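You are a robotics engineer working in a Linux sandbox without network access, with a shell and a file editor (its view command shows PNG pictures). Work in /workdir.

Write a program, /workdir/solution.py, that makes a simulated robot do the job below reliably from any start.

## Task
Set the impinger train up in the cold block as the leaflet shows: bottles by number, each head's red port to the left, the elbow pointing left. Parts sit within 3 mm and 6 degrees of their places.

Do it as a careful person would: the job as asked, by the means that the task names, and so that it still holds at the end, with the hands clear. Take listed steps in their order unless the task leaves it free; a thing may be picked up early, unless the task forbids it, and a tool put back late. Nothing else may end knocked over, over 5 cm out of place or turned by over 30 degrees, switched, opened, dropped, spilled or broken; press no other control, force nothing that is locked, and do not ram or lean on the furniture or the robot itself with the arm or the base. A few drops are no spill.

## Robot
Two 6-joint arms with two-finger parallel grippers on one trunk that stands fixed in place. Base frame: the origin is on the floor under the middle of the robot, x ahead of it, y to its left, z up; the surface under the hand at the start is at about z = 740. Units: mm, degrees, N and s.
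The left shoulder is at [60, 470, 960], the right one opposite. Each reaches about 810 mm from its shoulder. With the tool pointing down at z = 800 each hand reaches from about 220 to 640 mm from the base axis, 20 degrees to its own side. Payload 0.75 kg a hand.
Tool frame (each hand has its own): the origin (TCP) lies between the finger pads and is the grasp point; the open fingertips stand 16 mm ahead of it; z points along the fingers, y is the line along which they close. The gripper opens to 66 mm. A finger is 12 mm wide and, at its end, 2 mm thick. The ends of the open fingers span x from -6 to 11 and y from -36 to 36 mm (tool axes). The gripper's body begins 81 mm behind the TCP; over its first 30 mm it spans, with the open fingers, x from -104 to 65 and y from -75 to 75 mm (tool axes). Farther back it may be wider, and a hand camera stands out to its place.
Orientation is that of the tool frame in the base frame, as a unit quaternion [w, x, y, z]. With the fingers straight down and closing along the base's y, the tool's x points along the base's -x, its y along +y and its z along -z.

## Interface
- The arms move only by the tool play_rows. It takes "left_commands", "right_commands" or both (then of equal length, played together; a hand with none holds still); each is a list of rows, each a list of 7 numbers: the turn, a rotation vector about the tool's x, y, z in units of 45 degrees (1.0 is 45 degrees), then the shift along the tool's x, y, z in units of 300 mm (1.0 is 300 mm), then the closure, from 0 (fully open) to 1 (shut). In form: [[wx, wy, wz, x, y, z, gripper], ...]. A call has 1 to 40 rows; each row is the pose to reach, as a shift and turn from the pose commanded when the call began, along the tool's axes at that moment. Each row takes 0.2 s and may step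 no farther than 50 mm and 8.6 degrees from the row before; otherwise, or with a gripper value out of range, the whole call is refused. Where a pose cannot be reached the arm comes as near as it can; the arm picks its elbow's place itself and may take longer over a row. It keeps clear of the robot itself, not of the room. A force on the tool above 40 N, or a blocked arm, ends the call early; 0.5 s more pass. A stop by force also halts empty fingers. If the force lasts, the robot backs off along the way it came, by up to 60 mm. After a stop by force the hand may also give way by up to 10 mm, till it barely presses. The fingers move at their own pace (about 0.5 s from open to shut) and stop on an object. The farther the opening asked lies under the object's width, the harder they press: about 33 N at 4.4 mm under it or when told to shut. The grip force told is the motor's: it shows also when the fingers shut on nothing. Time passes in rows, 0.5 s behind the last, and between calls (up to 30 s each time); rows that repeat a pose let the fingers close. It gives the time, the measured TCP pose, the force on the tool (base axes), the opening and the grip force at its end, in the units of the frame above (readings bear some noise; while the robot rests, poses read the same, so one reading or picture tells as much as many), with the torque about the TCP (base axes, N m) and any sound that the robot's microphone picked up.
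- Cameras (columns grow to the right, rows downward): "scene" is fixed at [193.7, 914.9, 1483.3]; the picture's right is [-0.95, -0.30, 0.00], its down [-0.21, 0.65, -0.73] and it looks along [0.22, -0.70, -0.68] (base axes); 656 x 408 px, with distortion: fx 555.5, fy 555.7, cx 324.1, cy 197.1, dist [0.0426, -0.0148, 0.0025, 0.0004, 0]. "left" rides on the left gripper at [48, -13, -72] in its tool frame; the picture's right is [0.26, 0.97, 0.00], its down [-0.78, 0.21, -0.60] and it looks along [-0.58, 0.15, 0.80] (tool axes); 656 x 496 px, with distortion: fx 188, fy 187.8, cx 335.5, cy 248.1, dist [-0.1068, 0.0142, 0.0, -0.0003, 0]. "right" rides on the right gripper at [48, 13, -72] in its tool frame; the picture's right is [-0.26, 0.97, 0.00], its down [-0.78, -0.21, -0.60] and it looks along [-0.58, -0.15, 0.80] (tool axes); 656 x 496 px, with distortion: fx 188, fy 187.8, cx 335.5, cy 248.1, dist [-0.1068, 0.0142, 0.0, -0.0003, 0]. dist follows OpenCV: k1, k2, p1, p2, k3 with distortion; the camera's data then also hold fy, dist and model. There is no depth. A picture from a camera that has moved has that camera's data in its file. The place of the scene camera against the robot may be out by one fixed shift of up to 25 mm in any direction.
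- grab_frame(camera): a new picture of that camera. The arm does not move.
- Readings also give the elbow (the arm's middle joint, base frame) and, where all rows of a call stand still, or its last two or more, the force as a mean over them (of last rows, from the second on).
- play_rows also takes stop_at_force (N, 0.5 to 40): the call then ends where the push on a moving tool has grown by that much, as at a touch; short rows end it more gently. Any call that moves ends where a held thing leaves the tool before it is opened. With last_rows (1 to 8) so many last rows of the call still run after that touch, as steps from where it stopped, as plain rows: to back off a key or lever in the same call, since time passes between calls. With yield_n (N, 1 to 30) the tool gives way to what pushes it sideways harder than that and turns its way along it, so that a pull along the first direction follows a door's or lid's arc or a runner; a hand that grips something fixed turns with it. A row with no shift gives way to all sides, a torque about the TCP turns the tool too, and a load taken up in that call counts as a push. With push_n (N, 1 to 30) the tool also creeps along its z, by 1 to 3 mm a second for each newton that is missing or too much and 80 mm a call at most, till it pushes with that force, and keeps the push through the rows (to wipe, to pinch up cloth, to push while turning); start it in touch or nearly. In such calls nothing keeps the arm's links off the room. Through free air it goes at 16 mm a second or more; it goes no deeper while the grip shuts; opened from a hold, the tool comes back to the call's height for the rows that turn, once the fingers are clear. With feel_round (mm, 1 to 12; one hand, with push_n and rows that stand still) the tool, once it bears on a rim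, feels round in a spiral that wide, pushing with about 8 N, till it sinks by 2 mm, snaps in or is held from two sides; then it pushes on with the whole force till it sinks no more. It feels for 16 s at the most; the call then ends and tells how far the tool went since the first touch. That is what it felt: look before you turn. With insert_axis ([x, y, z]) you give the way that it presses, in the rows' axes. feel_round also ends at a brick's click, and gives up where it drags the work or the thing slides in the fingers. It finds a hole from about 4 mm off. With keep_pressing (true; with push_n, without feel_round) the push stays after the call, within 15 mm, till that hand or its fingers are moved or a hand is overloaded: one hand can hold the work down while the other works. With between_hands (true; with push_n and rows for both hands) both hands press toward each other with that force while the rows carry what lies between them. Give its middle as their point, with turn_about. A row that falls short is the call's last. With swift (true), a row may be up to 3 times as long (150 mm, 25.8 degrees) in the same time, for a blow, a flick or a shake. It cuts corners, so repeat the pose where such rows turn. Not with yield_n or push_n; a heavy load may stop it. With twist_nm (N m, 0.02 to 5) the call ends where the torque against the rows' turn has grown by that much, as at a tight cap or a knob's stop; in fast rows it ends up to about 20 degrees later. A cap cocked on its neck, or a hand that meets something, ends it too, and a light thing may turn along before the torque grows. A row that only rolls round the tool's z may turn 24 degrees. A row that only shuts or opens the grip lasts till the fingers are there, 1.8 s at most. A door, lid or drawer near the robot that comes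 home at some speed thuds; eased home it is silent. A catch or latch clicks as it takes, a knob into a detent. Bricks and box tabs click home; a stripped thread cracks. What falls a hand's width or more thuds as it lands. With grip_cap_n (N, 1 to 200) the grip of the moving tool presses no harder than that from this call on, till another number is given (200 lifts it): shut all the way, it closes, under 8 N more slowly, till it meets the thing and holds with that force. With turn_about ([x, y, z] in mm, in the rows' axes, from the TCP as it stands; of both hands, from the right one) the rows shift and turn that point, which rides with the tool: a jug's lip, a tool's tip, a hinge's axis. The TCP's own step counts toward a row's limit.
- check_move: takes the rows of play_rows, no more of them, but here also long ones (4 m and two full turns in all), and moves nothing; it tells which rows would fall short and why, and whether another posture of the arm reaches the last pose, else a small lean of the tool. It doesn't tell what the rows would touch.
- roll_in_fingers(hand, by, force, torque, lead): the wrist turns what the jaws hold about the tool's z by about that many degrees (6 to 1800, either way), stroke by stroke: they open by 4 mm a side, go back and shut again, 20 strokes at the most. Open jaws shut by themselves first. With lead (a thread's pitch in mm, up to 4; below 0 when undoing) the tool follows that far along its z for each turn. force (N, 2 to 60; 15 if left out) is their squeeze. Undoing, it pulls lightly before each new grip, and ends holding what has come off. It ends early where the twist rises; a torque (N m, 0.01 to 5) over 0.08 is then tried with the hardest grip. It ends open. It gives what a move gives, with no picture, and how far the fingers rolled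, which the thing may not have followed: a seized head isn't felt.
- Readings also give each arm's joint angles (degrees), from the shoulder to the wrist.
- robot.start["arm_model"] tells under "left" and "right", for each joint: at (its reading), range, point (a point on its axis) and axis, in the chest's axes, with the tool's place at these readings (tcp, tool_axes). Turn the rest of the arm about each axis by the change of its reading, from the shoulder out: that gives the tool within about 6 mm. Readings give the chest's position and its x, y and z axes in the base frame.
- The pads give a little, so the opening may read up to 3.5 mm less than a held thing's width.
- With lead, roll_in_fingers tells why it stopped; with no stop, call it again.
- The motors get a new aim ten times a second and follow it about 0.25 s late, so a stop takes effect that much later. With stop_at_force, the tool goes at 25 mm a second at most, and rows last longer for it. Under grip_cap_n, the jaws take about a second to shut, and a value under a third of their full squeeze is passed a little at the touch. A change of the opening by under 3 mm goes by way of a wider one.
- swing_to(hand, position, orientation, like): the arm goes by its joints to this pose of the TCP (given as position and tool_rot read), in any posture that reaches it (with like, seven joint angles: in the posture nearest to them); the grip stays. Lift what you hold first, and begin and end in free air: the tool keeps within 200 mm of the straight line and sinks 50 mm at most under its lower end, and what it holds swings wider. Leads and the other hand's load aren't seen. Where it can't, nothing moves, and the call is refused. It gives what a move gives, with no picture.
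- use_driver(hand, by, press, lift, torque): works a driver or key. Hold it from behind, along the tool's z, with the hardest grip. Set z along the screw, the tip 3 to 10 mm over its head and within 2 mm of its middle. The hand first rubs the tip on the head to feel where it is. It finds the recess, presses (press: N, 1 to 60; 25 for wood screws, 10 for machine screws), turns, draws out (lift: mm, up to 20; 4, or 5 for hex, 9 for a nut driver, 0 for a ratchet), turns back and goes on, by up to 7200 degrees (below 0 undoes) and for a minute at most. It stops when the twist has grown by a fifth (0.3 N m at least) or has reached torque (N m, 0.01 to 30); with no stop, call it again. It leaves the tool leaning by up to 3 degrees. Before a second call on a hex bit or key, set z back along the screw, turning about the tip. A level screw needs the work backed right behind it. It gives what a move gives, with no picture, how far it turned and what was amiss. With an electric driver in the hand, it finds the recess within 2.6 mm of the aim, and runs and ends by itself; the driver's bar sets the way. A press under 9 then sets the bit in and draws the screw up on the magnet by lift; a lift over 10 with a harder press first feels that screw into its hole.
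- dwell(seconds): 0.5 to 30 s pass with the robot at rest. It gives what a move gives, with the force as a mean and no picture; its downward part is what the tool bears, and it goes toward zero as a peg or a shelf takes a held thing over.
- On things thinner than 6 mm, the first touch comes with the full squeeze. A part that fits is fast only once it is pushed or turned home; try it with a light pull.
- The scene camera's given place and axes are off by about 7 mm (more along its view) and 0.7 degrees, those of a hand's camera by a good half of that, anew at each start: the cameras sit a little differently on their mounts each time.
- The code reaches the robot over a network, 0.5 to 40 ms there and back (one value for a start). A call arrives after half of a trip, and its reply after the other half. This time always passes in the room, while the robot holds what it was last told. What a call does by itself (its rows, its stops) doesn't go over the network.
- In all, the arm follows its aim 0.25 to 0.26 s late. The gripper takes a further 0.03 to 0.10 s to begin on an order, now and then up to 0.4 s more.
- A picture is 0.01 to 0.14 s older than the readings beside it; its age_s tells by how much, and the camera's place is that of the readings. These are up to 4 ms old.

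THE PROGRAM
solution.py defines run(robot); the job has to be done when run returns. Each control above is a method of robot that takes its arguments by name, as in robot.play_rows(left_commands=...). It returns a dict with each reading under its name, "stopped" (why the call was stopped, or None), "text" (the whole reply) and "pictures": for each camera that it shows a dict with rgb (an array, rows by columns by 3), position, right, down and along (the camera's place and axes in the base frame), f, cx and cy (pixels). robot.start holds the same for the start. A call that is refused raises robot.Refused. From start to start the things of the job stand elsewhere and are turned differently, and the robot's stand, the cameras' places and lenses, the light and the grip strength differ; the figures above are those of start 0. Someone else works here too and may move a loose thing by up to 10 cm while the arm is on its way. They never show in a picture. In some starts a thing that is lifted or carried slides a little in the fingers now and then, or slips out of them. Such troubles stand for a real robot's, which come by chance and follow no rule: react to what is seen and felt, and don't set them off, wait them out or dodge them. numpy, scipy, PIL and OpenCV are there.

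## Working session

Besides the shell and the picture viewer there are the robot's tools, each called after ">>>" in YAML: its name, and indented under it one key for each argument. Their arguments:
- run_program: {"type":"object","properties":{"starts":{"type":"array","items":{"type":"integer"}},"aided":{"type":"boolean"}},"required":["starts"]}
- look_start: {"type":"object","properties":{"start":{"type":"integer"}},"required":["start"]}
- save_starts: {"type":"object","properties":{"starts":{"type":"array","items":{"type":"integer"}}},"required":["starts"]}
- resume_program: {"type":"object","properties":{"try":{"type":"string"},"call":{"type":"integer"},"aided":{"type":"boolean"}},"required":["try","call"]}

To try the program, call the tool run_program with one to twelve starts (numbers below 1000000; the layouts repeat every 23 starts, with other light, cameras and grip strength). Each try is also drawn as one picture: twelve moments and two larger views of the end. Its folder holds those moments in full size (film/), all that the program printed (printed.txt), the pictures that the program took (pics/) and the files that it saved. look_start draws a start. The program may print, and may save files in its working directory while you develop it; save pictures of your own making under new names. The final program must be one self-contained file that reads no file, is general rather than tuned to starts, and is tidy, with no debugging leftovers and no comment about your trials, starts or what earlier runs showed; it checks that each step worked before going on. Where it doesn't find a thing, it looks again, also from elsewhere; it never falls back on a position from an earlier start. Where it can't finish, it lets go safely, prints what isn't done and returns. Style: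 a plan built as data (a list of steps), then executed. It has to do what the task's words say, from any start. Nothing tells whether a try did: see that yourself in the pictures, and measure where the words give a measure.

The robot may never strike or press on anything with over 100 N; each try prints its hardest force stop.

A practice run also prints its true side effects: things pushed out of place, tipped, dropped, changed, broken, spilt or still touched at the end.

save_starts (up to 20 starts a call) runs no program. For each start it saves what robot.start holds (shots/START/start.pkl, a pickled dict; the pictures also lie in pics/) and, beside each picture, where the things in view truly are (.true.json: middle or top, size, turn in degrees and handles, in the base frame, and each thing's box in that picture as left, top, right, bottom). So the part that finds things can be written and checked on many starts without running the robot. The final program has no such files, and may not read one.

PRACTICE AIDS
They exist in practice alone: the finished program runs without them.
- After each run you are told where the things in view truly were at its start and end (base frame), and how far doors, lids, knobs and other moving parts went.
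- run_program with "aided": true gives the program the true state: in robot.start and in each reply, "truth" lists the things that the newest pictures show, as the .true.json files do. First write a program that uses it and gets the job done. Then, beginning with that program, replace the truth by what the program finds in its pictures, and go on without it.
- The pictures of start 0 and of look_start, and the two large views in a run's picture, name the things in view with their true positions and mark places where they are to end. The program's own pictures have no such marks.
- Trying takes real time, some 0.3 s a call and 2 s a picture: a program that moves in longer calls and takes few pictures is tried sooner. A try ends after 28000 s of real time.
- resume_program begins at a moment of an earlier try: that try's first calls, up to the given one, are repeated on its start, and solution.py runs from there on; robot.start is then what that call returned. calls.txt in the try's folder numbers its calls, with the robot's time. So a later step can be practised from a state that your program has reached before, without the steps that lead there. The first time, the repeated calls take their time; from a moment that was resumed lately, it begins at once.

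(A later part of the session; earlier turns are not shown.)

```bash
cd /workdir && cat src/s3_vision.py src/s4_models.py
```

```text
# ---------------------------------------------------------------- pictures

# Hue (degrees), its tolerance and the least saturation of each paint, once the table is grey.
PAINTS = {RED: (0, 14, 0.35), ORANGE: (26, 8, 0.45), YELLOW: (43, 11, 0.4), GREEN: (135, 30, 0.25),
          CYAN: (198, 10, 0.25), BLUE: (220, 12, 0.3), PURPLE: (275, 25, 0.25)}
# Brightness of the unpainted surfaces against the table's.
SHADES = {GREY: 1.0, BLACK: 0.3, WHITE: 1.6, PALE: 1.35, PLAIN: 1.0}


def _palette():
    hues = np.float32([[[PAINTS[c][0], 1, 1] if c in PAINTS else [0, 0, 0] for c in COLOURS]])
    rgb = cv2.cvtColor(hues, cv2.COLOR_HSV2RGB)[0]
    limits = np.array([PAINTS.get(c, (0, 0, 0)) for c in COLOURS], np.float32)
    return rgb - rgb.mean(1, keepdims=True), np.array([SHADES.get(c, 1.0) for c in COLOURS]), limits


CHROMA, SHADE, PAINT_LIMITS = _palette()


def could_be(hsv, colour):
    """Whether pixels may show the given colours; lenient, for use close to an edge."""
    hue, saturation, value = hsv[..., 0], hsv[..., 1], hsv[..., 2]
    centre, tolerance, least = np.moveaxis(PAINT_LIMITS[colour], -1, 0)
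    paint = (np.abs((hue - centre + 180) % 360 - 180) < 1.5 * tolerance) & (saturation > 0.7 * least)
    return np.where(colour >= RED, paint & (value > 0.15),
                    np.where(colour == BLACK, value < 0.7,
                             (colour == GREY) | ((saturation < 0.35) & (value > 0.7))))


def sample(image, uv):
    """Interpolated pixels at an array of picture coordinates."""
    flat = uv.reshape(-1, 2).astype(np.float32)
    grid = np.resize(flat, (len(flat) // 512 + 1, 512, 2))
    out = cv2.remap(image, grid, None, cv2.INTER_LINEAR, borderMode=cv2.BORDER_REPLICATE)
    return out.reshape(-1, *image.shape[2:])[:len(flat)].reshape(*uv.shape[:-1], *image.shape[2:])


class View:
    """One picture, with the camera's pose and the robot's parts that may hide things in it."""

    def __init__(self, picture, pose):
        self.rgb, self.pose = np.asarray(picture["rgb"]), pose
        self.focal = np.array([picture["f"], picture.get("fy", picture["f"])], float)
        self.centre = np.array([picture["cx"], picture["cy"]], float)
        self.dist = np.array(picture.get("dist", np.zeros(5)), float)
        self.grey = np.full(3, 120.0, np.float32)
        self.robot_parts = []

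    @property
    def eye(self):
        return self.pose[:3, 3]

    def project(self, points):
        """Picture coordinates of points in the base frame, and whether they lie in the picture."""
        local = (points - self.eye) @ self.pose[:3, :3]
        depth = np.maximum(local[..., 2], 1e-3)
        x, y = local[..., 0] / depth, local[..., 1] / depth
        k1, k2, p1, p2, k3 = self.dist
        r = np.minimum(x * x + y * y, 9.0)
        gain = 1 + r * (k1 + r * (k2 + r * k3))
        uv = np.stack([x * gain + 2 * p1 * x * y + p2 * (r + 2 * x * x),
                       y * gain + p1 * (r + 2 * y * y) + 2 * p2 * x * y], -1) * self.focal + self.centre
        height, width = self.rgb.shape[:2]
        inside = (uv[..., 0] > 3) & (uv[..., 0] < width - 4) & (uv[..., 1] > 3) & (uv[..., 1] < height - 4)
        return uv, inside & (depth > 15) & (r < 5)

    def rays(self, uv):
        matrix = np.array([[self.focal[0], 0, self.centre[0]], [0, self.focal[1], self.centre[1]], [0, 0, 1]])
        flat = cv2.undistortPointsIter(np.asarray(uv, float).reshape(-1, 1, 2), matrix, self.dist, None, None,
                                       (cv2.TERM_CRITERIA_COUNT, 20, 0)).reshape(-1, 2)
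        return unit(np.c_[flat, np.ones(len(flat))]) @ self.pose[:3, :3].T

    def colours(self, uv):
        """Colours at picture coordinates, scaled so that the table is (1, 1, 1)."""
        return sample(self.rgb, uv).astype(np.float32) / self.grey

    def balance(self):
        """Takes the table's colour from the picture, if it shows enough of the table."""
        grid = np.stack(np.meshgrid(np.arange(290, 780, 15.0), np.arange(-600, 600, 15.0), [TABLE]), -1)
        uv, inside = self.project(grid.reshape(-1, 3))
        pixels = sample(self.rgb, uv[inside]).astype(np.float32).reshape(-1, 3)
        pixels = pixels[(pixels.min(1) > 0.7 * pixels.max(1)) & (pixels.max(1) > 55)]
        if len(pixels) < 150:
            return False
        level = pixels.mean(1)
        self.grey = np.median(pixels[np.abs(level / np.median(level) - 1) < 0.15], axis=0)
        return True

    def labels(self):
        """The colour class of every pixel."""
        smooth = cv2.GaussianBlur(self.rgb, (0, 0), 0.6).astype(np.float32) / self.grey
        hue, saturation, value = cv2.split(cv2.cvtColor(smooth, cv2.COLOR_RGB2HSV))
        labels = np.where(value < 0.55, BLACK, np.where(value > 1.22, WHITE, GREY)).astype(np.uint8)
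        for colour, (centre, tolerance, least) in PAINTS.items():
            near = np.abs((hue - centre + 180) % 360 - 180) <= tolerance
            labels[near & (saturation > least) & (saturation * value > 0.14)] = colour
        return labels

    def dark(self):
        return self.labels == BLACK

    def without(self, bodies):
        """A copy in which the pixels that the given bodies explain are black, which says nothing."""
        height, width = self.labels.shape
        uv = np.stack(np.meshgrid(np.arange(1.5, width, 4), np.arange(1.5, height, 4)), -1)
        _, colour, which = (part.reshape(uv.shape[:2]) for part in self.cast(bodies, self.rays(uv)))

        def spread_out(mask, size=1):
            mask = cv2.dilate(mask.astype(np.uint8), np.ones((size, size), np.uint8))
            return cv2.resize(mask, (width, height), interpolation=cv2.INTER_NEAREST) > 0

        explained = spread_out(which >= 0) & (self.labels == GREY)
        explained |= spread_out((which >= 0) & (colour < RED)) & (self.labels == WHITE)
        for paint in PAINTS:
            explained |= spread_out(colour == paint, 3) & (self.labels == paint)
        rest = copy.copy(self)
        rest.labels, rest.dark = np.where(explained, BLACK, self.labels).astype(np.uint8), self.dark
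        return rest

    def cast(self, bodies, rays):
        """Depth, colour and index of the first of the (shape, pose) bodies along each ray."""
        depth, colour, which = np.full(len(rays), np.inf), np.full(len(rays), GREY), np.full(len(rays), -1)
        for i, (shape, pose) in enumerate(bodies):
            toward = moved(pose, shape.middle) - self.eye
            square = toward @ toward - shape.size ** 2
            near = np.flatnonzero(rays @ toward > np.sqrt(square)) if square > 0 else np.arange(len(rays))
            if len(near):
                d, c = shape.cast(moved(inverse(pose), self.eye), rays[near] @ pose[:3, :3])
                first = d < depth[near]
                near = near[first]
                depth[near], colour[near], which[near] = d[first], c[first], i
        return depth, colour, which


# ---------------------------------------------------------------- fitting a shape's outline

class Outline:
    """The points of a shape where a view should show an edge, with the colours on either side."""
    STEP = 0.5

    def __init__(self, view, shape, pose, others):
        self.view = view
        points, tangents = shape.outline(moved(inverse(pose), view.eye))
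        world, along = moved(pose, points), tangents @ pose[:3, :3].T
        sight = unit(world - view.eye)
        keep = np.flatnonzero(view.project(world)[1] & (np.abs((sight * along).sum(1)) < 0.97))
        reach = norm(world[keep] - view.eye, axis=1)
        across = unit(np.cross(sight[keep], along[keep])) / view.focal[0]
        rays = unit(np.vstack([sight[keep] + k * across for k in (-0.3, 0.3, -1.6, 1.6)]))
        cast = view.cast([(shape, pose)] + others + view.robot_parts, rays)
        depth, colour, which = (part.reshape(4, -1) for part in cast)
        own = (which[:2] == 0) & (np.abs(depth[:2] - reach) < 2 + 0.03 * reach)
        good = own.any(0) & (depth.min(0) > reach - 8 - 0.05 * reach) & (colour[0] != colour[1])
        good &= (colour[:2] == colour[2:]).all(0) & (colour != PLAIN).all(0)
        keep, self.across = keep[good], across[good] @ pose[:3, :3] * view.focal[0]
        self.points, self.tangents = points[keep], tangents[keep]
        self.before, self.after = colour[0, good], colour[1, good]
        painted = (self.before >= RED) | (self.after >= RED)
        painted &= ~((which[:2] == 0) & (colour[:2] == BLACK)).any(0)[good]
        self.say = np.where(painted, 1.0, 0.25)
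        brighter = np.sign(SHADE[self.after] - SHADE[self.before])[:, None] * np.full(3, 0.4)
        self.contrast = np.where(painted[:, None], unit(CHROMA[self.after] - CHROMA[self.before]), brighter)

    def linearise(self, pose):
        """Picture places and normals of the points, and their travel (px) per twist of the shape."""
        stack = self.points + np.vstack([np.zeros(3), 0.1 * np.eye(3)])[:, None]
        uv = self.view.project(moved(pose, stack))[0]
        gradient = np.moveaxis(uv[1:] - uv[0], 0, 2) / 0.1
        tangent = np.einsum("nij,nj->ni", gradient, self.tangents)
        normal = unit(np.c_[tangent[:, 1], -tangent[:, 0]])
        pull = np.einsum("ni,nij->nj", normal, gradient)
        sign = np.sign((pull * self.across).sum(1))[:, None]
        return uv[0], normal * sign, np.c_[pull, np.cross(self.points, pull) * RAD] * sign

    def responses(self, uv, normal, reach):
        """Strength of the expected edge at offsets along each normal; and which points are hidden."""
        offsets = np.arange(-reach - 2.5, reach + 2.51, self.STEP)
        rgb = self.view.colours(uv[:, None] + offsets[:, None] * normal[:, None])
        hsv = cv2.cvtColor(rgb, cv2.COLOR_RGB2HSV)
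        signal = np.einsum("nkc,nc->nk", rgb, self.contrast)
        slope = signal[:, 6:-4] - signal[:, 4:-6] + signal[:, 7:-3] - signal[:, 3:-7]
        fits = could_be(hsv[:, 2:-8], self.before[:, None]) & could_be(hsv[:, 8:-2], self.after[:, None])
        middle = len(offsets) // 2
        dark = (hsv[..., 2] < 0.5) & (hsv[..., 1] < 0.35)
        hidden = dark[:, middle - 5:middle + 6].all(1)
        return offsets[5:-5], np.maximum(slope, 0), fits, hidden

    def measure(self, pose, reach):
        """Offsets (px) of the edges found, their travel matrix, and which points found one."""
        uv, normal, travel = self.linearise(pose)
        offsets, slope, fits, hidden = self.responses(uv, normal, reach + 1.5)
        peaks = fits & (np.abs(offsets) <= reach) & (slope >= np.roll(slope, 1, 1)) & (slope >= np.roll(slope, -1, 1))
        best = np.argmax(np.sqrt(slope) * peaks * np.exp(-0.5 * (offsets / reach) ** 2), 1)
        rows = np.arange(len(best))
        strength = slope[rows, best] * peaks[rows, best]
        around = np.clip(best[:, None] + np.arange(-3, 4), 0, len(offsets) - 1)
        weight = np.maximum(slope[rows[:, None], around] - 0.5 * strength[:, None], 0)
        found = (weight * offsets[around]).sum(1) / (weight.sum(1) + 1e-9)
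        return found, travel, np.clip((strength - 0.04) / 0.15, 0, 1), hidden


@dataclass
class Fit:
    pose: np.ndarray
    information: np.ndarray    # of the edges alone, on the twist in the shape's axes
    pull: np.ndarray           # the edges' gradient at the fitted pose
    support: float             # share of the expected outline that shows
    count: int                 # outline points that found their edge
    expected: int              # those that should have


EDGE_NOISE = 0.6


def best_nearby(outlines, pose, spread):
    """Of many poses drawn around the given one, the twist whose outline meets the most edges."""
    draws = np.random.default_rng(0).normal(size=(600, 6)) * np.linspace(0, 1.4, 600)[:, None]
    twists = draws @ np.linalg.cholesky(spread).T
    score = -0.004 * (draws ** 2).sum(1) * sum(len(o.points) for o in outlines)
    for outline in outlines:
        uv, normal, travel = outline.linearise(pose)
        moves = travel @ twists.T
        reach = min(np.ceil(np.abs(moves).max()), 24)
        _, slope, fits, _ = outline.responses(uv, normal, reach)
        merit = cv2.GaussianBlur((np.minimum(slope / 0.25, 1) * fits).astype(np.float32), (9, 1), 0)
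        columns = np.clip(np.round((moves + reach) / Outline.STEP).astype(int), 0, merit.shape[1] - 1)
        score += np.take_along_axis(merit, columns, 1).sum(0)
    return twists[np.argmax(score)]


def fit_shape(views, shape, guess, spread, others):
    """The pose near the guess (covariance: spread) at which the shape's outline best fits the views."""
    pose, prior, fit = guess, np.linalg.inv(spread), None
    for stage, reaches in enumerate(((), (4, 3), (2.5, 2, 1.5))):
        if stage != 1 or norm(twist_of(inverse(guess) @ pose)) > 1.5:
            outlines = [o for o in (Outline(v, shape, pose, others) for v in views) if len(o.points) >= 6]
        if not outlines:
            return None
        if stage == 0:
            pose = pose @ pose_of(best_nearby(outlines, pose, spread))
        for reach in reaches:
            found, travel, trust, hidden = map(np.concatenate, zip(*(o.measure(pose, reach) for o in outlines)))
            step, drift = np.zeros(6), twist_of(inverse(guess) @ pose)
            for _ in range(3):
                miss = found - travel @ step
                weight = trust / (1 + (miss / (0.3 * reach)) ** 2) / EDGE_NOISE ** 2
                information = travel.T @ (travel * weight[:, None])
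                step = np.linalg.solve(information + prior, travel.T @ (weight * found) - prior @ drift)
            pose, miss = pose @ pose_of(step), found - travel @ step
            met = (trust > 0.15) & (np.abs(miss) < 1)
            say = np.concatenate([o.say for o in outlines]) * ~hidden
            fit = Fit(pose, information, travel.T @ (weight * miss), met @ say / (say.sum() + 1e-9),
                      met.sum(), (~hidden).sum())
    return fit


# ---------------------------------------------------------------- the parts and the hands

X, Y, Z = np.eye(3)
WELLS = [((i - 1.5) * 70, -22.0) for i in range(4)]
SLOTS = [(-70.0, 34.0), (70.0, 34.0)]
BLOCK_FLOOR, BLOCK_TOP = 9.0, 47.0
BOTTLE_HEIGHT, CAP_HEIGHT, PORT_HEIGHT, PORT_X, STEM_LENGTH = 100.0, 14.0, 12.0, 12.0, 82.0
RACK_TOP = 93.0
UPRIGHT, ON_SIDE = np.eye(4), spin(0, 90)
LOW = (6, 13, 21, 30, 40, 50)


@dataclass
class Hold:
    """A spot to pinch: a round one across its axis from any side, a flat one along its axis."""
    point: tuple
    axis: np.ndarray
    width: float
    depth: float = 6.0         # tool z at which the point comes to lie
    round: bool = True
    flaw: float = 0.0          # how much worse it is than the best spot for setting the part in


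@dataclass(eq=False)
class Kind:
    name: str
    shape: Shape
    keys: tuple                # the colours by which it is sought
    heights: tuple             # at which they are sought above the table
    count: int = 1
    rests: tuple = (UPRIGHT,)
    holds: tuple = ()
    turns: tuple = (0,)        # turns about z that leave it the same
    way_in: tuple = ()         # stations (x, z) above its seat; it engages just below the last


def bottle(name, colour):
    shape = Shape([upright(0, BOTTLE_HEIGHT, 21.17, GREY), upright(59, 81, 21.2, colour)])
    holds = [Hold((0, 0, z), Z, 42, 3, flaw=flaw) for z, flaw in ((86, 0), (68, 0.3), (42, 9))]
    return Kind(name, shape, (colour,), (25, 40, 55, 65, 75), 1, (UPRIGHT, ON_SIDE), holds, range(0, 360, 15), [(0, 60), (0, 43)])


def bevelled(half, bevel):
    boxes = [box(*[(-h, h) for h in np.array(half) - bevel * (1 - axis)], GREY)[0] for axis in (X, Y, Z)]
    return np.vstack(boxes) + half[2] * Z


def socket(x, colour):
    return upright(0, 18.8, 7.7, colour, x)


BLOCK = Kind("cold block", Shape(
    [rod((*well, 5), (*well, BLOCK_TOP), 24.8, WHITE, "tube") for well in WELLS],
    [box((-150, 150), (-60, 60), (3.8, 9.3), BLUE), box((-150, 150), (-60, 13.5), (3.8, 44.7), BLUE),
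     box((-145, 145), (-60.8, -59), (9, 42), PLAIN)]
    + [box((x - 55.5, x + 55.5), (y - 15.4, y + 15.4), (5, 45.4), BLUE) for x, y in SLOTS], 4.0), (BLUE,), (40,))
RACK = Kind("rack", Shape(hulls=[
    box((-148, 148), (-30, 30), (RACK_TOP - 1, RACK_TOP - 0.5), PALE),
    box((-148, 148), (-30, 30), (RACK_TOP - 5, RACK_TOP - 1), GREY), box((-148, 148), (-30, 30), (0, 6), PLAIN)]
    + [box((143 * s, 148 * s), (-30, 30), (0, RACK_TOP - 1), GREY) for s in (-1, 1)], spacing=5.0),
    (), (RACK_TOP,))
PEGS = [(x, y) for x in (-70, 0, 70) for y in (-23, 23)] + [(140 * s, y * s) for s in (-1, 1) for y in (0, 20)]
BOARD = Kind("peg board", Shape(
    [upright(8, 21, 4, PLAIN, *peg) for peg in PEGS],
    [box((-165, 165), (-45, 45), (7.5, 8), PALE), box((-165, 165), (-45, 45), (0, 7.5), GREY)], 5.0), (), (8,))
BOTTLES = [bottle(f"bottle {i + 1}", colour) for i, colour in enumerate((RED, YELLOW, GREEN, PURPLE))]
ICE_PACK = Kind(
    "ice pack", Shape(hulls=[(bevelled((50, 9.9, 37.5), 1.7), CYAN)], spacing=3.0), (CYAN,), (12, 38, 50), 2,
    (UPRIGHT, ON_SIDE, spin(1, 90)),
    [Hold((x, 0, z), Y, 20, 2, False, abs(x) / 40 + 9 * (z < 50)) for x in (-34, -17, 0, 17, 34) for z in (35, 58)],
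    (0, 180), [(0, 60), (0, 42)])
HEAD = Kind(
    "head", Shape([upright(0, CAP_HEIGHT, 21.8, WHITE), upright(-10.2, 0, 17.3, WHITE),
                   upright(-STEM_LENGTH + 1, -10, 2.9, WHITE, -9.2)]
                  + [upright(CAP_HEIGHT, CAP_HEIGHT + PORT_HEIGHT, 4.1, colour, x)
                     for x, colour in ((-PORT_X, RED), (PORT_X, BLUE))], spacing=1.5),
    (RED, BLUE), LOW + (RACK_TOP + 20,), 4, (UPRIGHT, *(spin(1, 82) @ spin(2, np.arange(0, 360, 30)))),
    [Hold((0, 0, 10), Z, 44, 10), Hold((-9.2, 0, -28), Z, 6, 9, flaw=9)]
    + [Hold((x, 0, 23), Z, 8.2, 10.5, flaw=2) for x in (-PORT_X, PORT_X)],
    way_in=[(5, 100), (5, 88), (3, 32), (0, 16)])
BRIDGE = Kind(
    "bridge", Shape([socket(x, YELLOW) for x in (-23, 23)] + pipe(
        [(23, 0, 18.8)] + arc(12.1, 30.7, 10.9, 0, 90) + arc(-12.1, 30.7, 10.9, 90, 180) + [(-23, 0, 18.8)],
        5.75, YELLOW), spacing=1.5), (YELLOW,), LOW, 3, (UPRIGHT, ON_SIDE),
    [Hold((0, 0, 41.6), X, 11.5)] + [Hold((x, 0, 41.6), Y, 11.5, 8, False, 0.5) for x in (-9, 9)]
    + [Hold((x, 0, 36), Y, 11.5, 8, False, 2) for x in (-21, 21)]
    + [Hold((x, 0, 11), Z, 15.3, 9, flaw=2.5) for x in (-23, 23)],
    (0, 180), [(0, 34), (0, 16)])
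ELBOW = Kind(
    "elbow", Shape([socket(0, RED), rod((-5.5, 0, 31.8), (-11.7, 0, 31.8), 5.25, RED),
                    rod((-6.4, 0, 31.8), (-26.4, 0, 31.8), 3.35, RED)]
                   + pipe([(0, 0, 18.8)] + arc(-6.4, 25.4, 6.4, 0, 90), 5.25, RED), spacing=1.5),
    (RED,), LOW, 1, (UPRIGHT, ON_SIDE, spin(0, -90)),
    [Hold((0, 0, 12), Z, 15.3, 9), Hold((-2.5, 0, 30), Y, 10.5, 9, False, 0.2),
     Hold((-20, 0, 31.8), X, 6.7, 9, flaw=3)],
    way_in=[(0, 34), (0, 16)])
DRYER = Kind(
    "drying tube", Shape([upright(0, 22.1, 8, BLUE), upright(22.1, 61.8, 10.9, ORANGE),
                          upright(61.8, 66.5, 11.3, BLUE), upright(66.5, 79.2, 3.45, BLUE)], spacing=1.5),
    (ORANGE,), LOW, 1, (UPRIGHT, ON_SIDE),
    [Hold((0, 0, 33), Z, 22, 6), Hold((0, 0, 54), Z, 22, 6, flaw=0.2), Hold((0, 0, 11), Z, 16, 9, flaw=1)],
    range(0, 360, 15), [(0, 34), (0, 16)])
PARTS = BOTTLES + [ICE_PACK, DRYER, ELBOW, BRIDGE, HEAD]

OPENING = 66.0
PAD_X = 3.0


def wedge(sections, side, opening, colour):
    """A piece of one finger from cross-sections (z, xs, ys), with y counted from the pad."""
    return np.array([(x, side * (y + opening / 2), z) for z, xs, ys in sections for x in xs for y in ys]), colour


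@functools.lru_cache(maxsize=8)
def finger_looks(opening):
    """The fingers as their own camera sees them."""
    tip = (13.9, (-0.9, 9.0), (-0.4, 1.1)), (-16, (-10.5, 15.1), (2.1, 14.5))
    shank = (-12, (-10, 15), (1.3, 14)), (-40, (-19, 21), (3, 30)), (-66, (-24, 26), (3, 34))
    return Shape(hulls=[wedge(piece, side, opening, colour) for side in (-1, 1)
                        for piece, colour in ((tip, BLACK), (shank, PLAIN))], spacing=1.5)


@functools.lru_cache(maxsize=None)
def finger_bulk(opening):
    """The room that the fingers take up at a whole number of mm of opening."""
    finger = (15.5, (-2.5, 8.5), (0, 2)), (-48, (-23, 25), (0, 28)), (-71, (-24, 26), (0, 28))
    return Shape(hulls=[wedge(finger, side, opening, PLAIN) for side in (-1, 1)])


# The gripper's rail, camera, motor and wrist, a little larger than they are.
PALM = {hand: Shape(hulls=[box(*extent, PLAIN) for extent in (
    ((-26, 26), (-79, 79), (-104, -68)), ((20, 69), (-13 * side - 17, -13 * side + 17), (-98, -66)),
    ((-127, -20), (-34, 34), (-135, -80)), ((-49, 30), (-39, 39), (-235, -100)))]) for hand, side in SIDE.items()}
FOREARM = Shape([upright(-30, 300, 42, PLAIN)])
```

```bash
cd /workdir && cat src/s5_belief.py src/s6_arms.py
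```

```text
# ---------------------------------------------------------------- what is known, and how well

CAMERA_MOUNT = {"left": pose_of([48.33, -12.79, -72.33, -31.2, -23.98, 72.39]),
                "right": pose_of([48.33, 12.79, -72.33, -25.72, -33.39, 100.82])}
JOINT_PLAY = np.array([0.06, 0.12, 0.12, 0.2, 0.2, 0.2])


def variances(mm, degrees):
    """Covariance of a twist from its standard deviations, each one number or three."""
    return np.diag(np.r_[np.broadcast_to(mm, 3), np.broadcast_to(degrees, 3)] ** 2.0)


class Thing:
    """A rigid thing; its pose is in the base frame or, while a hand holds it, in that tool's."""

    def __init__(self, kind, pose):
        self.kind, self.pose, self.holder, self.slots = kind, pose, None, None
        self.doubts = 0            # pictures in a row that failed to show it


class Belief:
    """A Kalman filter over both arms' joint errors, their cameras' mounts and all things' poses."""
    OFFSET, PLAY, MOUNT, BASE, ARM_SIZE = np.arange(6), np.arange(6, 12), np.arange(12, 18), np.arange(18, 21), 21
    ARM_PRIOR = np.r_[np.full(6, 1.8), JOINT_PLAY, 3, 3, 5, np.full(3, 0.35), np.full(3, 1.2)] ** 2

    def __init__(self):
        self.errors = {hand: np.zeros(self.ARM_SIZE) for hand in HANDS}
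        self.first = {hand: i * self.ARM_SIZE for i, hand in enumerate(HANDS)}
        self.reading = {hand: None for hand in HANDS}
        self.things = []
        self.cov = np.diag(np.tile(self.ARM_PRIOR, 2))

    # ---- arms

    def arm_moved(self, hand, reading):
        """Takes new joint readings; the joints' play is forgotten as they turn."""
        if self.reading[hand] is not None:
            keep = np.exp(-np.abs(reading - self.reading[hand]) / 30)
            slots = self.first[hand] + self.PLAY
            self.errors[hand][self.PLAY] *= keep
            self.cov[slots] *= keep[:, None]
            self.cov[:, slots] *= keep
            self.cov[slots, slots] += JOINT_PLAY ** 2 * (1 - keep ** 2)
        self.reading[hand] = reading

    def joint_error(self, hand):
        return self.errors[hand][self.OFFSET] + self.errors[hand][self.PLAY]

    def joints(self, hand):
        return self.reading[hand] + self.joint_error(hand)

    def tool(self, hand, q=None):
        return shift(*self.errors[hand][self.BASE]) @ tool_pose(hand, self.joints(hand) if q is None else q)

    def posture(self, hand, pose):
        return posture(hand, shift(*-self.errors[hand][self.BASE]) @ pose)

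    def mount(self, hand):
        return CAMERA_MOUNT[hand] @ pose_of(self.errors[hand][self.MOUNT])

    def camera(self, hand):
        return self.tool(hand) @ self.mount(hand)

    def _tool_slope(self, hand):
        """The tool's twist about the base's origin per unit of every unknown."""
        slope, first = np.zeros((6, len(self.cov))), self.first[hand]
        slope[:, first + self.OFFSET] = slope[:, first + self.PLAY] = jacobian(hand, self.joints(hand), np.zeros(3))
        slope[:3, first + self.BASE] = np.eye(3)
        return slope

    def _camera_slope(self, hand):
        slope = self._tool_slope(hand)
        slope[:, self.first[hand] + self.MOUNT] = adjoint(self.camera(hand))
        return slope

    # ---- things

    def place(self, thing):
        return self.tool(thing.holder) @ thing.pose if thing.holder else thing.pose

    def slope(self, thing, camera=None):
        """The thing's twist in its own axes, against the base or a camera, per unit of every unknown."""
        outer = self._tool_slope(thing.holder) if thing.holder else np.zeros((6, len(self.cov)))
        if camera:
            outer -= self._camera_slope(camera)
        slope = adjoint(inverse(self.place(thing))) @ outer
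        if thing.slots is not None:
            slope[:, thing.slots] += np.eye(6)
        return slope

    def spread(self, thing, camera=None):
        slope = self.slope(thing, camera)
        return slope @ self.cov @ slope.T

    def add(self, thing, spread):
        thing.slots = len(self.cov) + np.arange(6)
        self.cov = np.pad(self.cov, (0, 6))
        self.things.append(thing)
        self.loosen(thing, spread)

    def remove(self, thing):
        self.cov = np.delete(np.delete(self.cov, thing.slots, 0), thing.slots, 1)
        self.things.remove(thing)
        for other in self.things:
            other.slots = other.slots - 6 * (other.slots[0] > thing.slots[0])
        thing.slots = None

    def loosen(self, thing, spread):
        self.cov[np.ix_(thing.slots, thing.slots)] += spread

    def hand_to(self, thing, holder):
        """The thing goes into a hand, or out of it, at the place where it is."""
        place, slope = self.place(thing), self.slope(thing)
        if holder:
            slope -= adjoint(inverse(place)) @ self._tool_slope(holder)
        change = np.eye(len(self.cov))
        change[thing.slots] = slope
        self.cov = change @ self.cov @ change.T
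        thing.holder, thing.pose = holder, inverse(self.tool(holder)) @ place if holder else place

    # ---- learning

    def learn(self, slope, information, evidence):
        """Takes in a measurement of slope @ unknowns, given in information form."""
        cross = self.cov @ slope.T
        damping = np.linalg.inv(np.eye(len(slope)) + information @ slope @ cross)
        change = cross @ damping @ evidence
        self.cov -= cross @ damping @ information @ cross.T
        self.cov = (self.cov + self.cov.T) / 2
        for hand in HANDS:
            self.errors[hand] += change[self.first[hand]:][:self.ARM_SIZE]
        for thing in self.things:
            thing.pose = thing.pose @ pose_of(change[thing.slots])

    def assume(self, thing, pose, spread, base=None):
        """Takes in that the thing has about this pose, in the base frame or on another thing."""
        slope = self.slope(thing)
        if base:
            pose = self.place(base) @ pose
            slope -= adjoint(inverse(self.place(thing)) @ self.place(base)) @ self.slope(base)
        information = np.linalg.inv(spread)
        self.learn(slope, information, information @ twist_of(inverse(self.place(thing)) @ pose))

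    def see(self, thing, hand, fit, floor):
        """Takes in a fit from that hand's camera, trusting it no better than floor."""
        evidence = fit.information @ twist_of(inverse(self.place(thing)) @ fit.pose) + fit.pull
        soften = np.linalg.inv(np.eye(6) + fit.information @ floor)
        self.learn(self.slope(thing, hand), soften @ fit.information, soften @ evidence)


# ---------------------------------------------------------------- driving the arms

# A joint comes to rest SAG beyond its command, give or take FRICTION against the way it came.
SAG = np.array([0, 1.3, 0.55, 0, 0.1, 0])
FRICTION = np.array([0.25, 0.8, 0.5, 0.1, 0.1, 0.2])
STIFFNESS = np.array([14, 34, 30, 3.5, 8, 3.0])        # N mm per square degree


class Arms:
    """Commands in joint space, turned into rows; every reply goes into the belief."""

    def __init__(self, robot, belief):
        self.robot, self.belief = robot, belief
        self.command = dict.fromkeys(HANDS)
        self.closure = dict.fromkeys(HANDS, 0.0)
        self.width = {}
        self._note(robot.start)
        self.picture_shift = {
            hand: robot.start["pictures"][hand]["position"] - (self._read(robot.start, hand) @ CAMERA_MOUNT[hand])[:3, 3]
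            for hand in HANDS}

    @staticmethod
    def _read(reply, hand):
        pose = shift(*reply[f"{hand}_position"])
        pose[:3, :3] = Rotation.from_quat(np.roll(reply[f"{hand}_tool_rot"], -1)).as_matrix()
        return pose

    def _note(self, reply):
        for hand in HANDS:
            self._note_pose(hand, self._read(reply, hand))
            self.width[hand] = reply[f"{hand}_width"]

    def _note_pose(self, hand, pose):
        q = posture(hand, pose)
        if not np.isnan(q).any():
            self.belief.arm_moved(hand, q)

    def bodies(self, hand):
        """The fingers, the palm and the forearm as (shape, pose)."""
        tool, elbow = self.belief.tool(hand), link_frames(hand, self.belief.joints(hand))[2]
        return [(finger_bulk(max(0, round(self.width[hand]))), tool), (PALM[hand], tool), (FOREARM, elbow)]

    def picture(self, hand):
        picture = self.robot.grab_frame(camera=hand)["pictures"][hand]
        pose = shift(*(picture["position"] - self.picture_shift[hand]))
        pose[:3, :3] = Rotation.from_matrix(np.c_[picture["right"], picture["down"], picture["along"]]).as_matrix()
        self._note_pose(hand, pose @ inverse(CAMERA_MOUNT[hand]))
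        return picture

    def swing(self, hand, q):
        """Goes to a command by the joints, so that the command is exactly known from then on."""
        pose = tool_pose(hand, q)
        orientation = np.roll(Rotation.from_matrix(pose[:3, :3]).as_quat(), 1)
        try:
            self._note(self.robot.swing_to(hand=hand, position=pose[:3, 3].tolist(), orientation=orientation.tolist(),
                                           like=np.insert(q, 2, 0).tolist()))
        except self.robot.Refused as refusal:
            raise Trouble(f"the {hand} arm can't swing: {refusal}")
        self.command[hand] = q

    def _commanded(self, hand):
        if self.command[hand] is None:
            self.swing(hand, self.belief.reading[hand] - SAG)
        return self.command[hand]

    def play(self, hand, commands, step=40.0, rest=0, closures=()):
        """Goes through joint commands, at most step mm a row, and stays for rest rows."""
        path = [self._commanded(hand)]
        for q in commands:
            poses = tool_pose(hand, np.linspace(path[-1], q, 9))
            gaps = np.array([twist_of(t) for t in inverse(poses[:-1]) @ poses[1:]])
            count = int(8.2 * max(norm(gaps[:, :3], axis=1).max() / step, norm(gaps[:, 3:], axis=1).max() / 8)) + 1
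            path += list(np.linspace(path[-1], q, count + 1)[1:])
        closures = [self.closure[hand]] * (len(path) - 1) + list(closures)
        closures += closures[-1:] * rest
        path += path[-1:] * (len(closures) + 1 - len(path))
        for first in range(0, len(closures), 40):
            poses = tool_pose(hand, np.array(path[first:first + 41]))
            twists = [twist_of(t) for t in inverse(poses[0]) @ poses[1:]]
            rows = [[*(t[3:] / 45).tolist(), *(t[:3] / 300).tolist(), float(c)] for t, c in zip(twists, closures[first:])]
            try:
                reply = self.robot.play_rows(**{f"{hand}_commands": rows})
            except self.robot.Refused as refusal:
                raise Trouble(f"the {hand} arm's move was refused: {refusal}")
            self._note(reply)
            self.command[hand], self.closure[hand] = path[first + len(rows)], rows[-1][6]
            if reply["stopped"] or "out of reach" in reply["text"]:
                self.command[hand] = None
                raise Trouble(f"the {hand} arm stopped: {reply['stopped'] or 'out of reach'}")

    def travel(self, hand, postures, step=40.0, rest=2):
        """Goes through true postures in free air, easing off at each."""
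        commands, last = [], self.belief.joints(hand)
        for q in postures:
            commands += [q - self.belief.joint_error(hand) - SAG + FRICTION * np.tanh((q - last) / 2)] * 2
            last = q
        self.play(hand, commands, step, rest)

    def _lead(self, hand, change, share):
        """How far the command must run ahead of the reading for the joints to start on a change."""
        lead = self._commanded(hand) - self.belief.reading[hand]
        return np.where(change > 0.08, np.maximum(lead, share * FRICTION - SAG),
                        np.where(change < -0.08, np.minimum(lead, -share * FRICTION - SAG), lead))

    def line(self, hand, pose, step=10.0, rest=1):
        """Takes the tool straight to a pose."""
        self._commanded(hand)
        start = self.belief.tool(hand)
        twist = twist_of(inverse(start) @ pose)
        count = int(norm(twist[:3]) / step) + 1
        qs = self.belief.posture(hand, np.array([start @ pose_of(twist * k / count) for k in range(1, count + 1)]))
        if joint_room(qs).min() < -6:
            raise Trouble(f"the {hand} arm can't go straight there")
        lead = self._lead(hand, qs[-1] - self.belief.joints(hand), 0.9)
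        self.play(hand, qs - self.belief.joint_error(hand) + lead, rest=rest)

    def miss(self, hand, pose, focus):
        """Shift of the focus (a point in the tool's frame) and turn that are still lacking."""
        tool = self.belief.tool(hand)
        return np.r_[moved(pose, focus) - moved(tool, focus), twist_of(pose @ inverse(tool))[3:]]

    def trim(self, hand, pose, focus, mm, degrees=1.0, tries=6):
        """Nudges the joints till the focus is within mm (one number, or x, y, z) of where the pose has it."""
        scale = np.r_[np.broadcast_to(mm, 3), np.full(3, degrees)]
        for _ in range(tries):
            miss = self.miss(hand, pose, focus) / scale
            if max(norm(miss[:3]), norm(miss[3:])) < 1:
                return True
            slope = jacobian(hand, self.belief.joints(hand), moved(self.belief.tool(hand), focus)) / scale[:, None]
            reluctance = np.diag(0.6 / np.array([0.5, 0.15, 0.2, 0.5, 0.5, 0.5])) / max(1, norm(miss) / 4)
            change = np.linalg.lstsq(np.vstack([slope, reluctance]), np.r_[miss, np.zeros(6)], rcond=None)[0]
            self.play(hand, [self.belief.reading[hand] + self._lead(hand, change, 0.6) + 0.8 * change], rest=1)
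        return False

    def press(self, hand, force, offsets):
        """Pushes down with a force from where the tool stands, while it goes through sideways offsets."""
        q, tool = self.belief.joints(hand), self.belief.tool(hand)
        slope = jacobian(hand, q, tool[:3, 3])
        torques = -force * slope[2]
        push = torques / STIFFNESS + FRICTION * np.tanh(torques / STIFFNESS / 0.2)
        sways = np.linalg.solve(slope, np.pad(np.array(offsets, float), ((0, 0), (0, 4))).T).T
        self.play(hand, self.belief.reading[hand] - SAG + push + sways, step=12, rest=1)

    def relax(self, hand):
        """Takes the strain out of the arm where it stands."""
        self.play(hand, [self.belief.reading[hand] - SAG])

    def open_to(self, hand, opening):
        closure = float(np.clip(1 - opening / OPENING, 0, 1))
        if abs(closure - self.closure[hand]) > 0.01:
            self.play(hand, [], closures=[closure] * 3)

    def shut(self, hand, width):
        """Closes gently on something that wide, then squeezes."""
        self.play(hand, [], closures=[*np.linspace(self.closure[hand], 1 - max(width - 3, 0) / OPENING, 5)[1:], 1, 1, 1])


def tool_at(x, y, z, heading, pitch, roll=0):
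    """A tool pose: fingers down, pitched outward toward the heading, rolled about themselves."""
    return shift(x, y, z) @ spin(2, heading) @ spin(1, -pitch) @ POINTING_DOWN @ spin(2, roll)


def own_side(hand, x, y, z, heading, pitch, roll=0):
    """A tool pose given for the left hand, mirrored for the right one."""
    side = SIDE[hand]
    return tool_at(x, side * y, z, side * heading, pitch, side * roll)


PARKED = (290, 540, 1080, 0, 10)
SURVEY = ((330, 60, 990, -45, 20, -30), (480, 90, 980, -35, 30, 25), (290, 270, 980, -20, 8), (520, 290, 975, -10, 15, -50),
          (540, 480, 975, 0, 10, 30), (310, 500, 980, -10, 8, 10))
```

```bash
cd /workdir && cat src/s7_search.py src/s8_eyes.py
```

```text
# ---------------------------------------------------------------- finding things in pictures

def _merits():
    """What it says for a pose if a surface of one colour (row) shows as another (column)."""
    merit = np.full((len(COLOURS), len(COLOURS)), -0.4)
    merit[:, GREY], merit[:, WHITE], merit[:, BLACK] = -1, -0.7, 0
    np.fill_diagonal(merit, 1)
    merit[WHITE, GREY], merit[ORANGE, YELLOW], merit[YELLOW, ORANGE] = -0.6, 0.3, 0.3
    merit[PALE] = merit[WHITE]
    return merit


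MERIT = _merits()
WORKSPACE = (255, 820), (-570, 650)


@functools.lru_cache(maxsize=None)
def marks(shape):
    """Some points of a shape's coloured skin; each colour gets a fair say."""
    points, normals, colours = shape.skin(max(2.5, shape.size / 20))
    chosen, weights = [], []
    for colour in set(colours) - {GREY, PLAIN}:
        own = np.flatnonzero(colours == colour)
        some = np.random.default_rng(0).permutation(own)[:int(7 * len(own) ** 0.5)]
        chosen += list(some)
        weights += [len(own) ** 0.5 / len(some) * (1 if colour >= RED else 0.2)] * len(some)
    return points[chosen], normals[chosen], colours[chosen], np.array(weights) / sum(weights)


def agreement(views, shape, poses):
    """For each pose, how well the pictures show the shape's colours where it would have them."""
    points, normals, colours, weights = marks(shape)
    world, facing = moved(poses, points), normals @ np.swapaxes(poses[:, :3, :3], 1, 2)
    score = np.zeros(len(poses))
    for view in views:
        uv, inside = view.project(world)
        column, row = np.moveaxis(np.where(inside[..., None], uv + 0.5, 0).astype(int), -1, 0)
        area = np.maximum((facing * unit(view.eye - world)).sum(-1), 0)
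        score += (area * inside * MERIT[colours, view.labels[row, column]]) @ weights
    return 4 * score / len(views)


def climb(views, shape, pose, spread, rounds=4, draws=70, seed=0):
    """Random search from a pose for better agreement. Returns the agreement and the pose."""
    rng, root = np.random.default_rng(seed), np.linalg.cholesky(spread)
    centre = np.zeros(6)
    for scale in 0.6 ** np.arange(rounds):
        twists = centre + scale * rng.normal(size=(draws, 6)) @ root.T * np.linspace(0, 1.3, draws)[:, None] ** 0.5
        scores = agreement(views, shape, pose @ poses_of(twists)) - 0.005 * (np.linalg.solve(root, twists.T) ** 2).sum(0)
        best = np.argsort(-scores)[:4]
        centre = twists[best].mean(0)
    return scores[best[0]], pose @ pose_of(centre)


def about(pose, point, mm, degrees):
    """Covariance in a pose's axes of errors that are given in base axes about one of its points."""
    carry = adjoint(inverse(pose) @ shift(*moved(pose, point)))
    return carry @ variances(mm, degrees) @ carry.T


def tally(views, colour, heights):
    """On a grid over the table: the points, how many views show the colour there, and their share."""
    xs, ys = (np.arange(*span, 5.0) for span in WORKSPACE)
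    grid = np.stack(np.meshgrid(xs, ys, TABLE + np.array(heights), indexing="ij"), -1)
    votes, voters = np.zeros((2, *grid.shape[:3]), np.float32)
    for view in views:
        mask = cv2.dilate((view.labels == colour).astype(np.uint8), np.ones((3, 3), np.uint8)) > 0
        near = np.nonzero(norm(grid - view.eye, axis=-1) < 540)
        uv, inside = view.project(grid[near])
        column, row = np.where(inside[:, None], uv + 0.5, 0).astype(int).T
        votes[near] += inside & mask[row, column]
        voters[near] += inside & (mask | (view.labels != BLACK))[row, column]
    return grid, votes, votes / (voters + 0.7)


def seeds(views, kind, colour):
    """Places where several views agree on one of a kind's colours."""
    points, _, colours = kind.shape.skin(4.0)
    blur = points[colours == colour].std(0).max() / 8 + 0.7
    grid, votes, share = tally(views, colour, kind.heights)
    weight = np.where(votes >= min(2, len(views)), share ** 3, 0)
    flat = cv2.GaussianBlur(weight.max(2), (0, 0), blur)
    peaks = np.argwhere((flat >= cv2.dilate(flat, np.ones((5, 5), np.uint8))) & (flat > 0.004))
    found = []
    for i, j in sorted(peaks, key=lambda p: -flat[tuple(p)]):
        levels = weight[max(i - 2, 0):i + 3, max(j - 2, 0):j + 3].sum((0, 1)) ** 2 + 1e-9
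        seed = np.r_[grid[i, j, 0, :2], grid[i, j, :, 2] @ levels / levels.sum()]
        if len(found) < 3 + 3 * kind.count and all(norm(seed - other) > 15 for other in found):
            found.append(seed)
    return found


def plate_pose(views, kind, cell=3.0):
    """Where a pale rectangular top lies: the views are laid over each other at its height and its rim is sought."""
    xs, ys = (np.arange(low - 60, high + 60, cell) for low, high in WORKSPACE)
    grid = np.stack(np.meshgrid(xs, ys, [TABLE + kind.heights[0]], indexing="ij"), -1)[:, :, 0]
    slopes, total = 0, 0.3
    for view in views:
        uv, inside = view.project(grid)
        level = view.colours(uv).min(-1)
        slope = np.array(np.gradient(cv2.GaussianBlur(np.log(level + 0.1), (0, 0), 0.7)))
        weight = cv2.erode((inside & (level > 0.5)).astype(np.uint8), np.ones((3, 3), np.uint8))
        weight = weight / (1 + (norm(grid - view.eye, axis=-1) / 350) ** 4)
        slopes, total = slopes + weight * slope / (norm(slope, axis=0) + 0.03), total + weight
    slopes = [cv2.GaussianBlur(np.float32(slope / total), (0, 0), 0.8) for slope in slopes]
    half, best = kind.shape.high[:2], (0.2, None)
    steps = cell * np.arange(-(norm(half) // cell) - 2, norm(half) // cell + 3)
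    around = np.stack(np.meshgrid(steps, steps, indexing="ij"), -1)
    for yaw in range(0, 180, 2):
        plate = np.clip(0.5 - (np.abs(around @ spin(2, yaw)[:2, :2]) - half).max(-1) / cell, 0, 1)
        score = sum(cv2.filter2D(slope, -1, np.float32(rim), borderType=cv2.BORDER_CONSTANT)
                    for slope, rim in zip(slopes, np.gradient(plate))) * cell / (4 * half.sum())
        i, j = np.unravel_index(score.argmax(), score.shape)
        if score[i, j] > best[0]:
            best = score[i, j], shift(xs[i], ys[j], TABLE) @ spin(2, yaw)
    return best[1]


def clearest(views, point, count, colour=None):
    """The views that show a point nearest and unhidden, above all those that have the colour there."""
    around = np.array(list(itertools.product((-5, 0, 5), repeat=3)))

    def distance(view):
        uv, inside = view.project(point + np.vstack([around, 3 * around]))
        column, row = (uv[inside] + 0.5).astype(int).T
        clear = (~view.dark[row, column]).sum() / len(uv) * (1 if colour in view.labels[row, column] else 0.7)
        return norm(point - view.eye) / (clear ** 2 + 0.01)
    ranked = sorted((distance(view), i) for i, view in enumerate(views))
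    return [views[i] for far, i in ranked[:count] if far < 1800]


def shown(view, shape, pose):
    """How much a view shows of a shape: its visible share over its distance squared."""
    uv, inside = view.project(moved(pose, marks(shape)[0]))
    column, row = (uv[inside] + 0.5).astype(int).T
    return (~view.dark[row, column]).sum() / len(uv) * (300 / norm(moved(pose, shape.middle) - view.eye)) ** 2


def guesses(kind, colour, seed):
    """Every way that a thing may rest with that colour at the seed; and that colour's points on it."""
    points, _, colours = kind.shape.skin(4.0)
    key = points[colours == colour].mean(0)
    poses = []
    for rest in kind.rests:
        upright_and_alike = rest[2, 2] > 0.99 and len(kind.turns) > 1
        headings = np.arange(0, kind.turns[1] if upright_and_alike else 360, 15)
        pose = spin(2, headings) @ rest
        pose[:, :2, 3] = seed[:2] - (pose[:, :3, :3] @ key)[:, :2]
        pose[:, 2, 3] = TABLE - (points @ rest[2, :3]).min()
        poses.append(pose)
        above = seed[2] - moved(pose[0], key)[2]
        if kind.holds and 5 < above < (200 if rest[2, 2] > 0.99 else BLOCK_TOP + 10):
            poses.append(shift(z=above) @ pose)
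    return np.concatenate(poses), points[colours == colour]


def rough_poses(views, kind, colour, seed, height, degrees):
    """Poses near a seed that agree best with the views' colours: score, pose and spread, best first."""
    poses, patch = guesses(kind, colour, seed)
    mm, found = 4 + 0.6 * patch.std(0).max(), []
    for pose in poses[np.argsort(-agreement(views, kind.shape, poses))]:
        if len(found) < 6 and all(difference(kind, pose, other)[1] > 35 for other in found):
            found.append(pose)
    spreads = [about(pose, patch.mean(0), (mm, mm, height), degrees) for pose in found]
    return sorted(((*climb(views, kind.shape, p, s), s) for p, s in zip(found, spreads)), key=lambda c: -c[0])


def identify(views, kind, colour, seed, known):
    """The best fit of a kind near a seed, with its merit, or None."""
    rough, best = rough_poses(views, kind, colour, seed, 4, (6, 6, 8)), None
    for score, pose, spread in rough[:3]:
        if score > max(0.1, 0.7 * rough[0][0]):
            score, pose = climb(views, kind.shape, pose, spread / 3, 5, 90)
            fit = fit_shape(views, kind.shape, pose, spread / 6, known)
            if fit and 0.3 < fit.support < 0.75:
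                fit = fit_shape(views, kind.shape, fit.pose, spread / 6, known)
            if fit and (best is None or fit.support + score / 2 > best[0]):
                best = fit.support + score / 2, fit
    return best


def difference(kind, pose, other):
    """Distance and angle between two poses of a thing, leaving out turns that keep it the same."""
    gap = inverse(other) @ pose
    if len(kind.turns) > 2:
        return norm(gap[:3, 3]), angle_between(gap[:3, 2], Z)
    return norm(gap[:3, 3]), min(norm(twist_of(gap @ spin(2, turn))[3:]) for turn in kind.turns)


# ---------------------------------------------------------------- looking

SLIDING, NUDGING = variances(0.25, 0.5), variances(0.04, 0.02)     # how far things may go between two looks


class Eyes:
    """Takes pictures with the hand cameras and keeps the belief in line with them."""

    def __init__(self, arms, belief):
        self.arms, self.belief = arms, belief
        self.suspects = []
        self.grey = dict.fromkeys(HANDS, np.full(3, 120.0, np.float32))

    def bodies(self, without=None):
        return [(t.kind.shape, self.belief.place(t)) for t in self.belief.things if t is not without]

    def of_kind(self, kind):
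        return [thing for thing in self.belief.things if thing.kind is kind]

    def shoot(self, hand):
        view = View(self.arms.picture(hand), self.belief.camera(hand))
        view.hand, view.opening, view.grey = hand, self.arms.width[hand], self.grey[hand]
        view.readings = dict(self.belief.reading)
        view.balance()
        self.grey[hand] = view.grey
        self._aim(view)
        return view

    def _aim(self, view):
        """Gives a view the camera's and the hands' places as now believed."""
        other = OTHER[view.hand]
        view.pose = self.belief.camera(view.hand)
        view.robot_parts = [(finger_looks(view.opening), self.belief.tool(view.hand))] + self.arms.bodies(other)

    def _revisit(self, views, visit):
        """Goes through earlier views as if the arms stood where they were taken."""
        now = dict(self.belief.reading)
        for view in views:
            for hand in HANDS:
                self.belief.arm_moved(hand, view.readings[hand])
            self._aim(view)
            visit(view)
        for hand in HANDS:
            self.belief.arm_moved(hand, now[hand])

    def see_fingers(self, view):
        """Finds how the camera sits on its hand from where it sees the fingertips."""
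        fingers = Thing(Kind("fingers", finger_looks(view.opening), (), ()), np.eye(4))
        fingers.holder, view.robot_parts = view.hand, []
        spread = self.belief.spread(fingers, view.hand)
        fit = fit_shape([view], fingers.kind.shape, self.belief.place(fingers), spread + variances(0.3, 0.1), [])
        if fit and fit.support > 0.8:
            self.belief.see(fingers, view.hand, fit, variances(0.8, 1.0))
        self._aim(view)

    def fit(self, view, thing, spread):
        """The thing's outline fitted near where it is believed to be, or None if it is out of sight."""
        shape, pose = thing.kind.shape, self.belief.place(thing)
        reach = norm(moved(pose, shape.middle) - view.eye)
        if reach > 260 + 2 * shape.size or not view.project(moved(pose, marks(shape)[0]))[1].any():
            return None
        others = self.bodies(thing)
        if np.trace(spread[:3, :3]) ** 0.5 + np.trace(spread[3:, 3:]) ** 0.5 * RAD * shape.size < reach / 25:
            return fit_shape([view], shape, pose, spread, others)
        best = None
        for seed, scale in enumerate((1, 2, 4)):
            start = climb([view], shape, pose, scale * spread, 5 + seed, 120, seed)[1]
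            fit = fit_shape([view], shape, start, spread / 4, others)
            best = fit if best is None or (fit and fit.support > best.support) else best
            if best is None or best.support > 0.8:
                break
        return best

    def track(self, view, thing, astray=None):
        """Fits a thing where it is believed to be or, failing that, up to astray (mm, degrees) from there.

        True if it is there, False if not, None if the view doesn't tell.
        """
        middle = thing.kind.shape.middle
        spread = 1.5 * self.belief.spread(thing, view.hand) + about(thing.pose, middle, 0.3, 0.2)
        fit = self.fit(view, thing, spread)
        if astray and fit and fit.support < 0.88:
            wide = about(thing.pose, middle, *astray)
            other = self.fit(view, thing, spread + wide)
            if other and other.support > max(0.7, fit.support + 0.1) and other.count > fit.count:
                self.belief.loosen(thing, wide)
                fit = other
        self.last_fit = fit
        if fit is None or fit.expected < 25 or abs(fit.support - 0.53) < 0.12:
            return None
        if fit.support > 0.53:
            self._take_in(view, thing, fit)
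        thing.doubts = 0 if fit.support > 0.53 else thing.doubts + 1
        return thing.doubts == 0

    def look(self, hand, watched=()):
        """Takes a picture and tracks all that it shows, the watched things with more care. Returns the verdicts."""
        view, verdicts = self.shoot(hand), {}
        for thing in sorted(self.belief.things, key=lambda t: (t.holder != hand, -t.kind.shape.size)):
            self.belief.loosen(thing, SLIDING if thing.holder else NUDGING)
            verdicts[thing] = self.track(view, thing, (5, 10) if thing.holder or thing in watched else None)
        return verdicts

    def _take_in(self, view, thing, fit):
        shape = thing.kind.shape
        sight = np.r_[shape.middle - moved(inverse(fit.pose), view.eye), 0, 0, 0]
        floor = about(fit.pose, shape.middle, 0.1 + norm(sight) / 1200, (6 + norm(sight) / 20) / shape.size)
        self.belief.see(thing, view.hand, fit, floor + np.outer(sight, sight) * 0.006 ** 2)
        self._aim(view)

    def find(self, views, kind):
        """Adds the things of a kind that the belief lacks and that the views show beyond the known ones."""
        known, found, things = self.bodies(), [], []
        for colour in kind.keys:
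            for seed in seeds(views, kind, colour):
                clear = clearest(views, seed, 4, colour)
                taken = any(kind.shape.distance(moved(inverse(f.pose), seed[None])) < 8 for _, f in found if f.support > 0.7)
                result = identify(clear, kind, colour, seed, known) if clear and not taken else None
                if result and result[1].support > 0.55 and result[1].expected > 40:
                    found.append(result)
                elif result:
                    self.suspects.append((result[0], kind, seed))
            if sum(fit.support > 0.7 for _, fit in found) >= self.lacking(kind):
                break
        for _, fit in sorted(found, key=lambda f: -f[0]):
            points = moved(fit.pose, marks(kind.shape)[0])
            inside = [(shape.distance(moved(inverse(pose), points)) < (1 if shape is kind.shape else -2)).mean()
                      for shape, pose in self.bodies()]
            if self.lacking(kind) and max(inside, default=0) < 0.15:
                things.append(Thing(kind, fit.pose))
                self.belief.add(things[-1], about(fit.pose, kind.shape.middle, 3, min(6, 200 / kind.shape.size)))
        return things

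    def lacking(self, kind):
        return kind.count - len(self.of_kind(kind))

    def find_block(self, views):
        """Finds the block roughly in all views, then calibrates the arms on it view by view."""
        belief = self.belief
        self._revisit([v for hand in HANDS for v in [v for v in views if v.hand == hand][:3]], self.see_fingers)
        self._revisit(views, lambda view: None)
        rough = [found for seed in seeds(views, BLOCK, BLUE)
                 for found in rough_poses(clearest(views, seed, 8) or views, BLOCK, BLUE, seed, 1, (0.1, 0.1, 10))]
        loose, fits = variances((25, 25, 0.2), (0.03, 0.03, 6)), []
        for _, pose, _ in sorted(rough, key=lambda c: -c[0])[:4]:
            block = Thing(BLOCK, self._flat(pose))
            for view in clearest(views, pose[:3, 3], 3):
                self._revisit([view], lambda v: fits.append((self.fit(v, block, loose + belief.spread(block, v.hand)), v)))
        fits = [(fit, view) for fit, view in fits if fit and fit.support > 0.85 and fit.count > 100]
        if not fits:
            return None
        fit, first = max(fits, key=lambda f: f[0].count * f[0].support ** 4)
        block = Thing(BLOCK, self._flat(fit.pose))
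        belief.add(block, loose)
        self._revisit([first], lambda view: self._take_in(view, block, fit))
        ranked = sorted((view for view in views if view is not first), key=lambda view: -shown(view, BLOCK.shape, block.pose))
        self.verdicts = []
        self._revisit(ranked, lambda view: self.verdicts.append(self.track(view, block)))
        return block

    @staticmethod
    def _flat(pose):
        return shift(*pose[:2, 3], TABLE) @ spin(2, np.degrees(np.arctan2(pose[1, 0], pose[0, 0])))

    def find_all(self, views, wanted=(RACK, BOARD, *PARTS)):
        """Looks for all that the belief lacks; the larger things calibrate the arms for the smaller."""
        self.suspects = []
        for group in ([RACK, BOARD, ICE_PACK] + BOTTLES, [DRYER, ELBOW, BRIDGE], [HEAD]):
            kinds, things, rest = [kind for kind in group if kind in wanted and self.lacking(kind)], [], []
            if kinds:
                self._revisit(views, lambda view: rest.append(view.without(self.bodies())))
            for kind in kinds:
                things += self.find(rest, kind) if kind.holds else self.find_plate(views, kind)
            if things:
                self._revisit(views, lambda view: [self.track(view, thing) for thing in things])

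    def find_plate(self, views, kind):
        pose = plate_pose(views, kind)
        if pose is None:
            return []
        thing = Thing(kind, pose)
        self.belief.add(thing, variances((4, 4, 0.6), (0.1, 0.1, 1.5)))
        return [thing]
```

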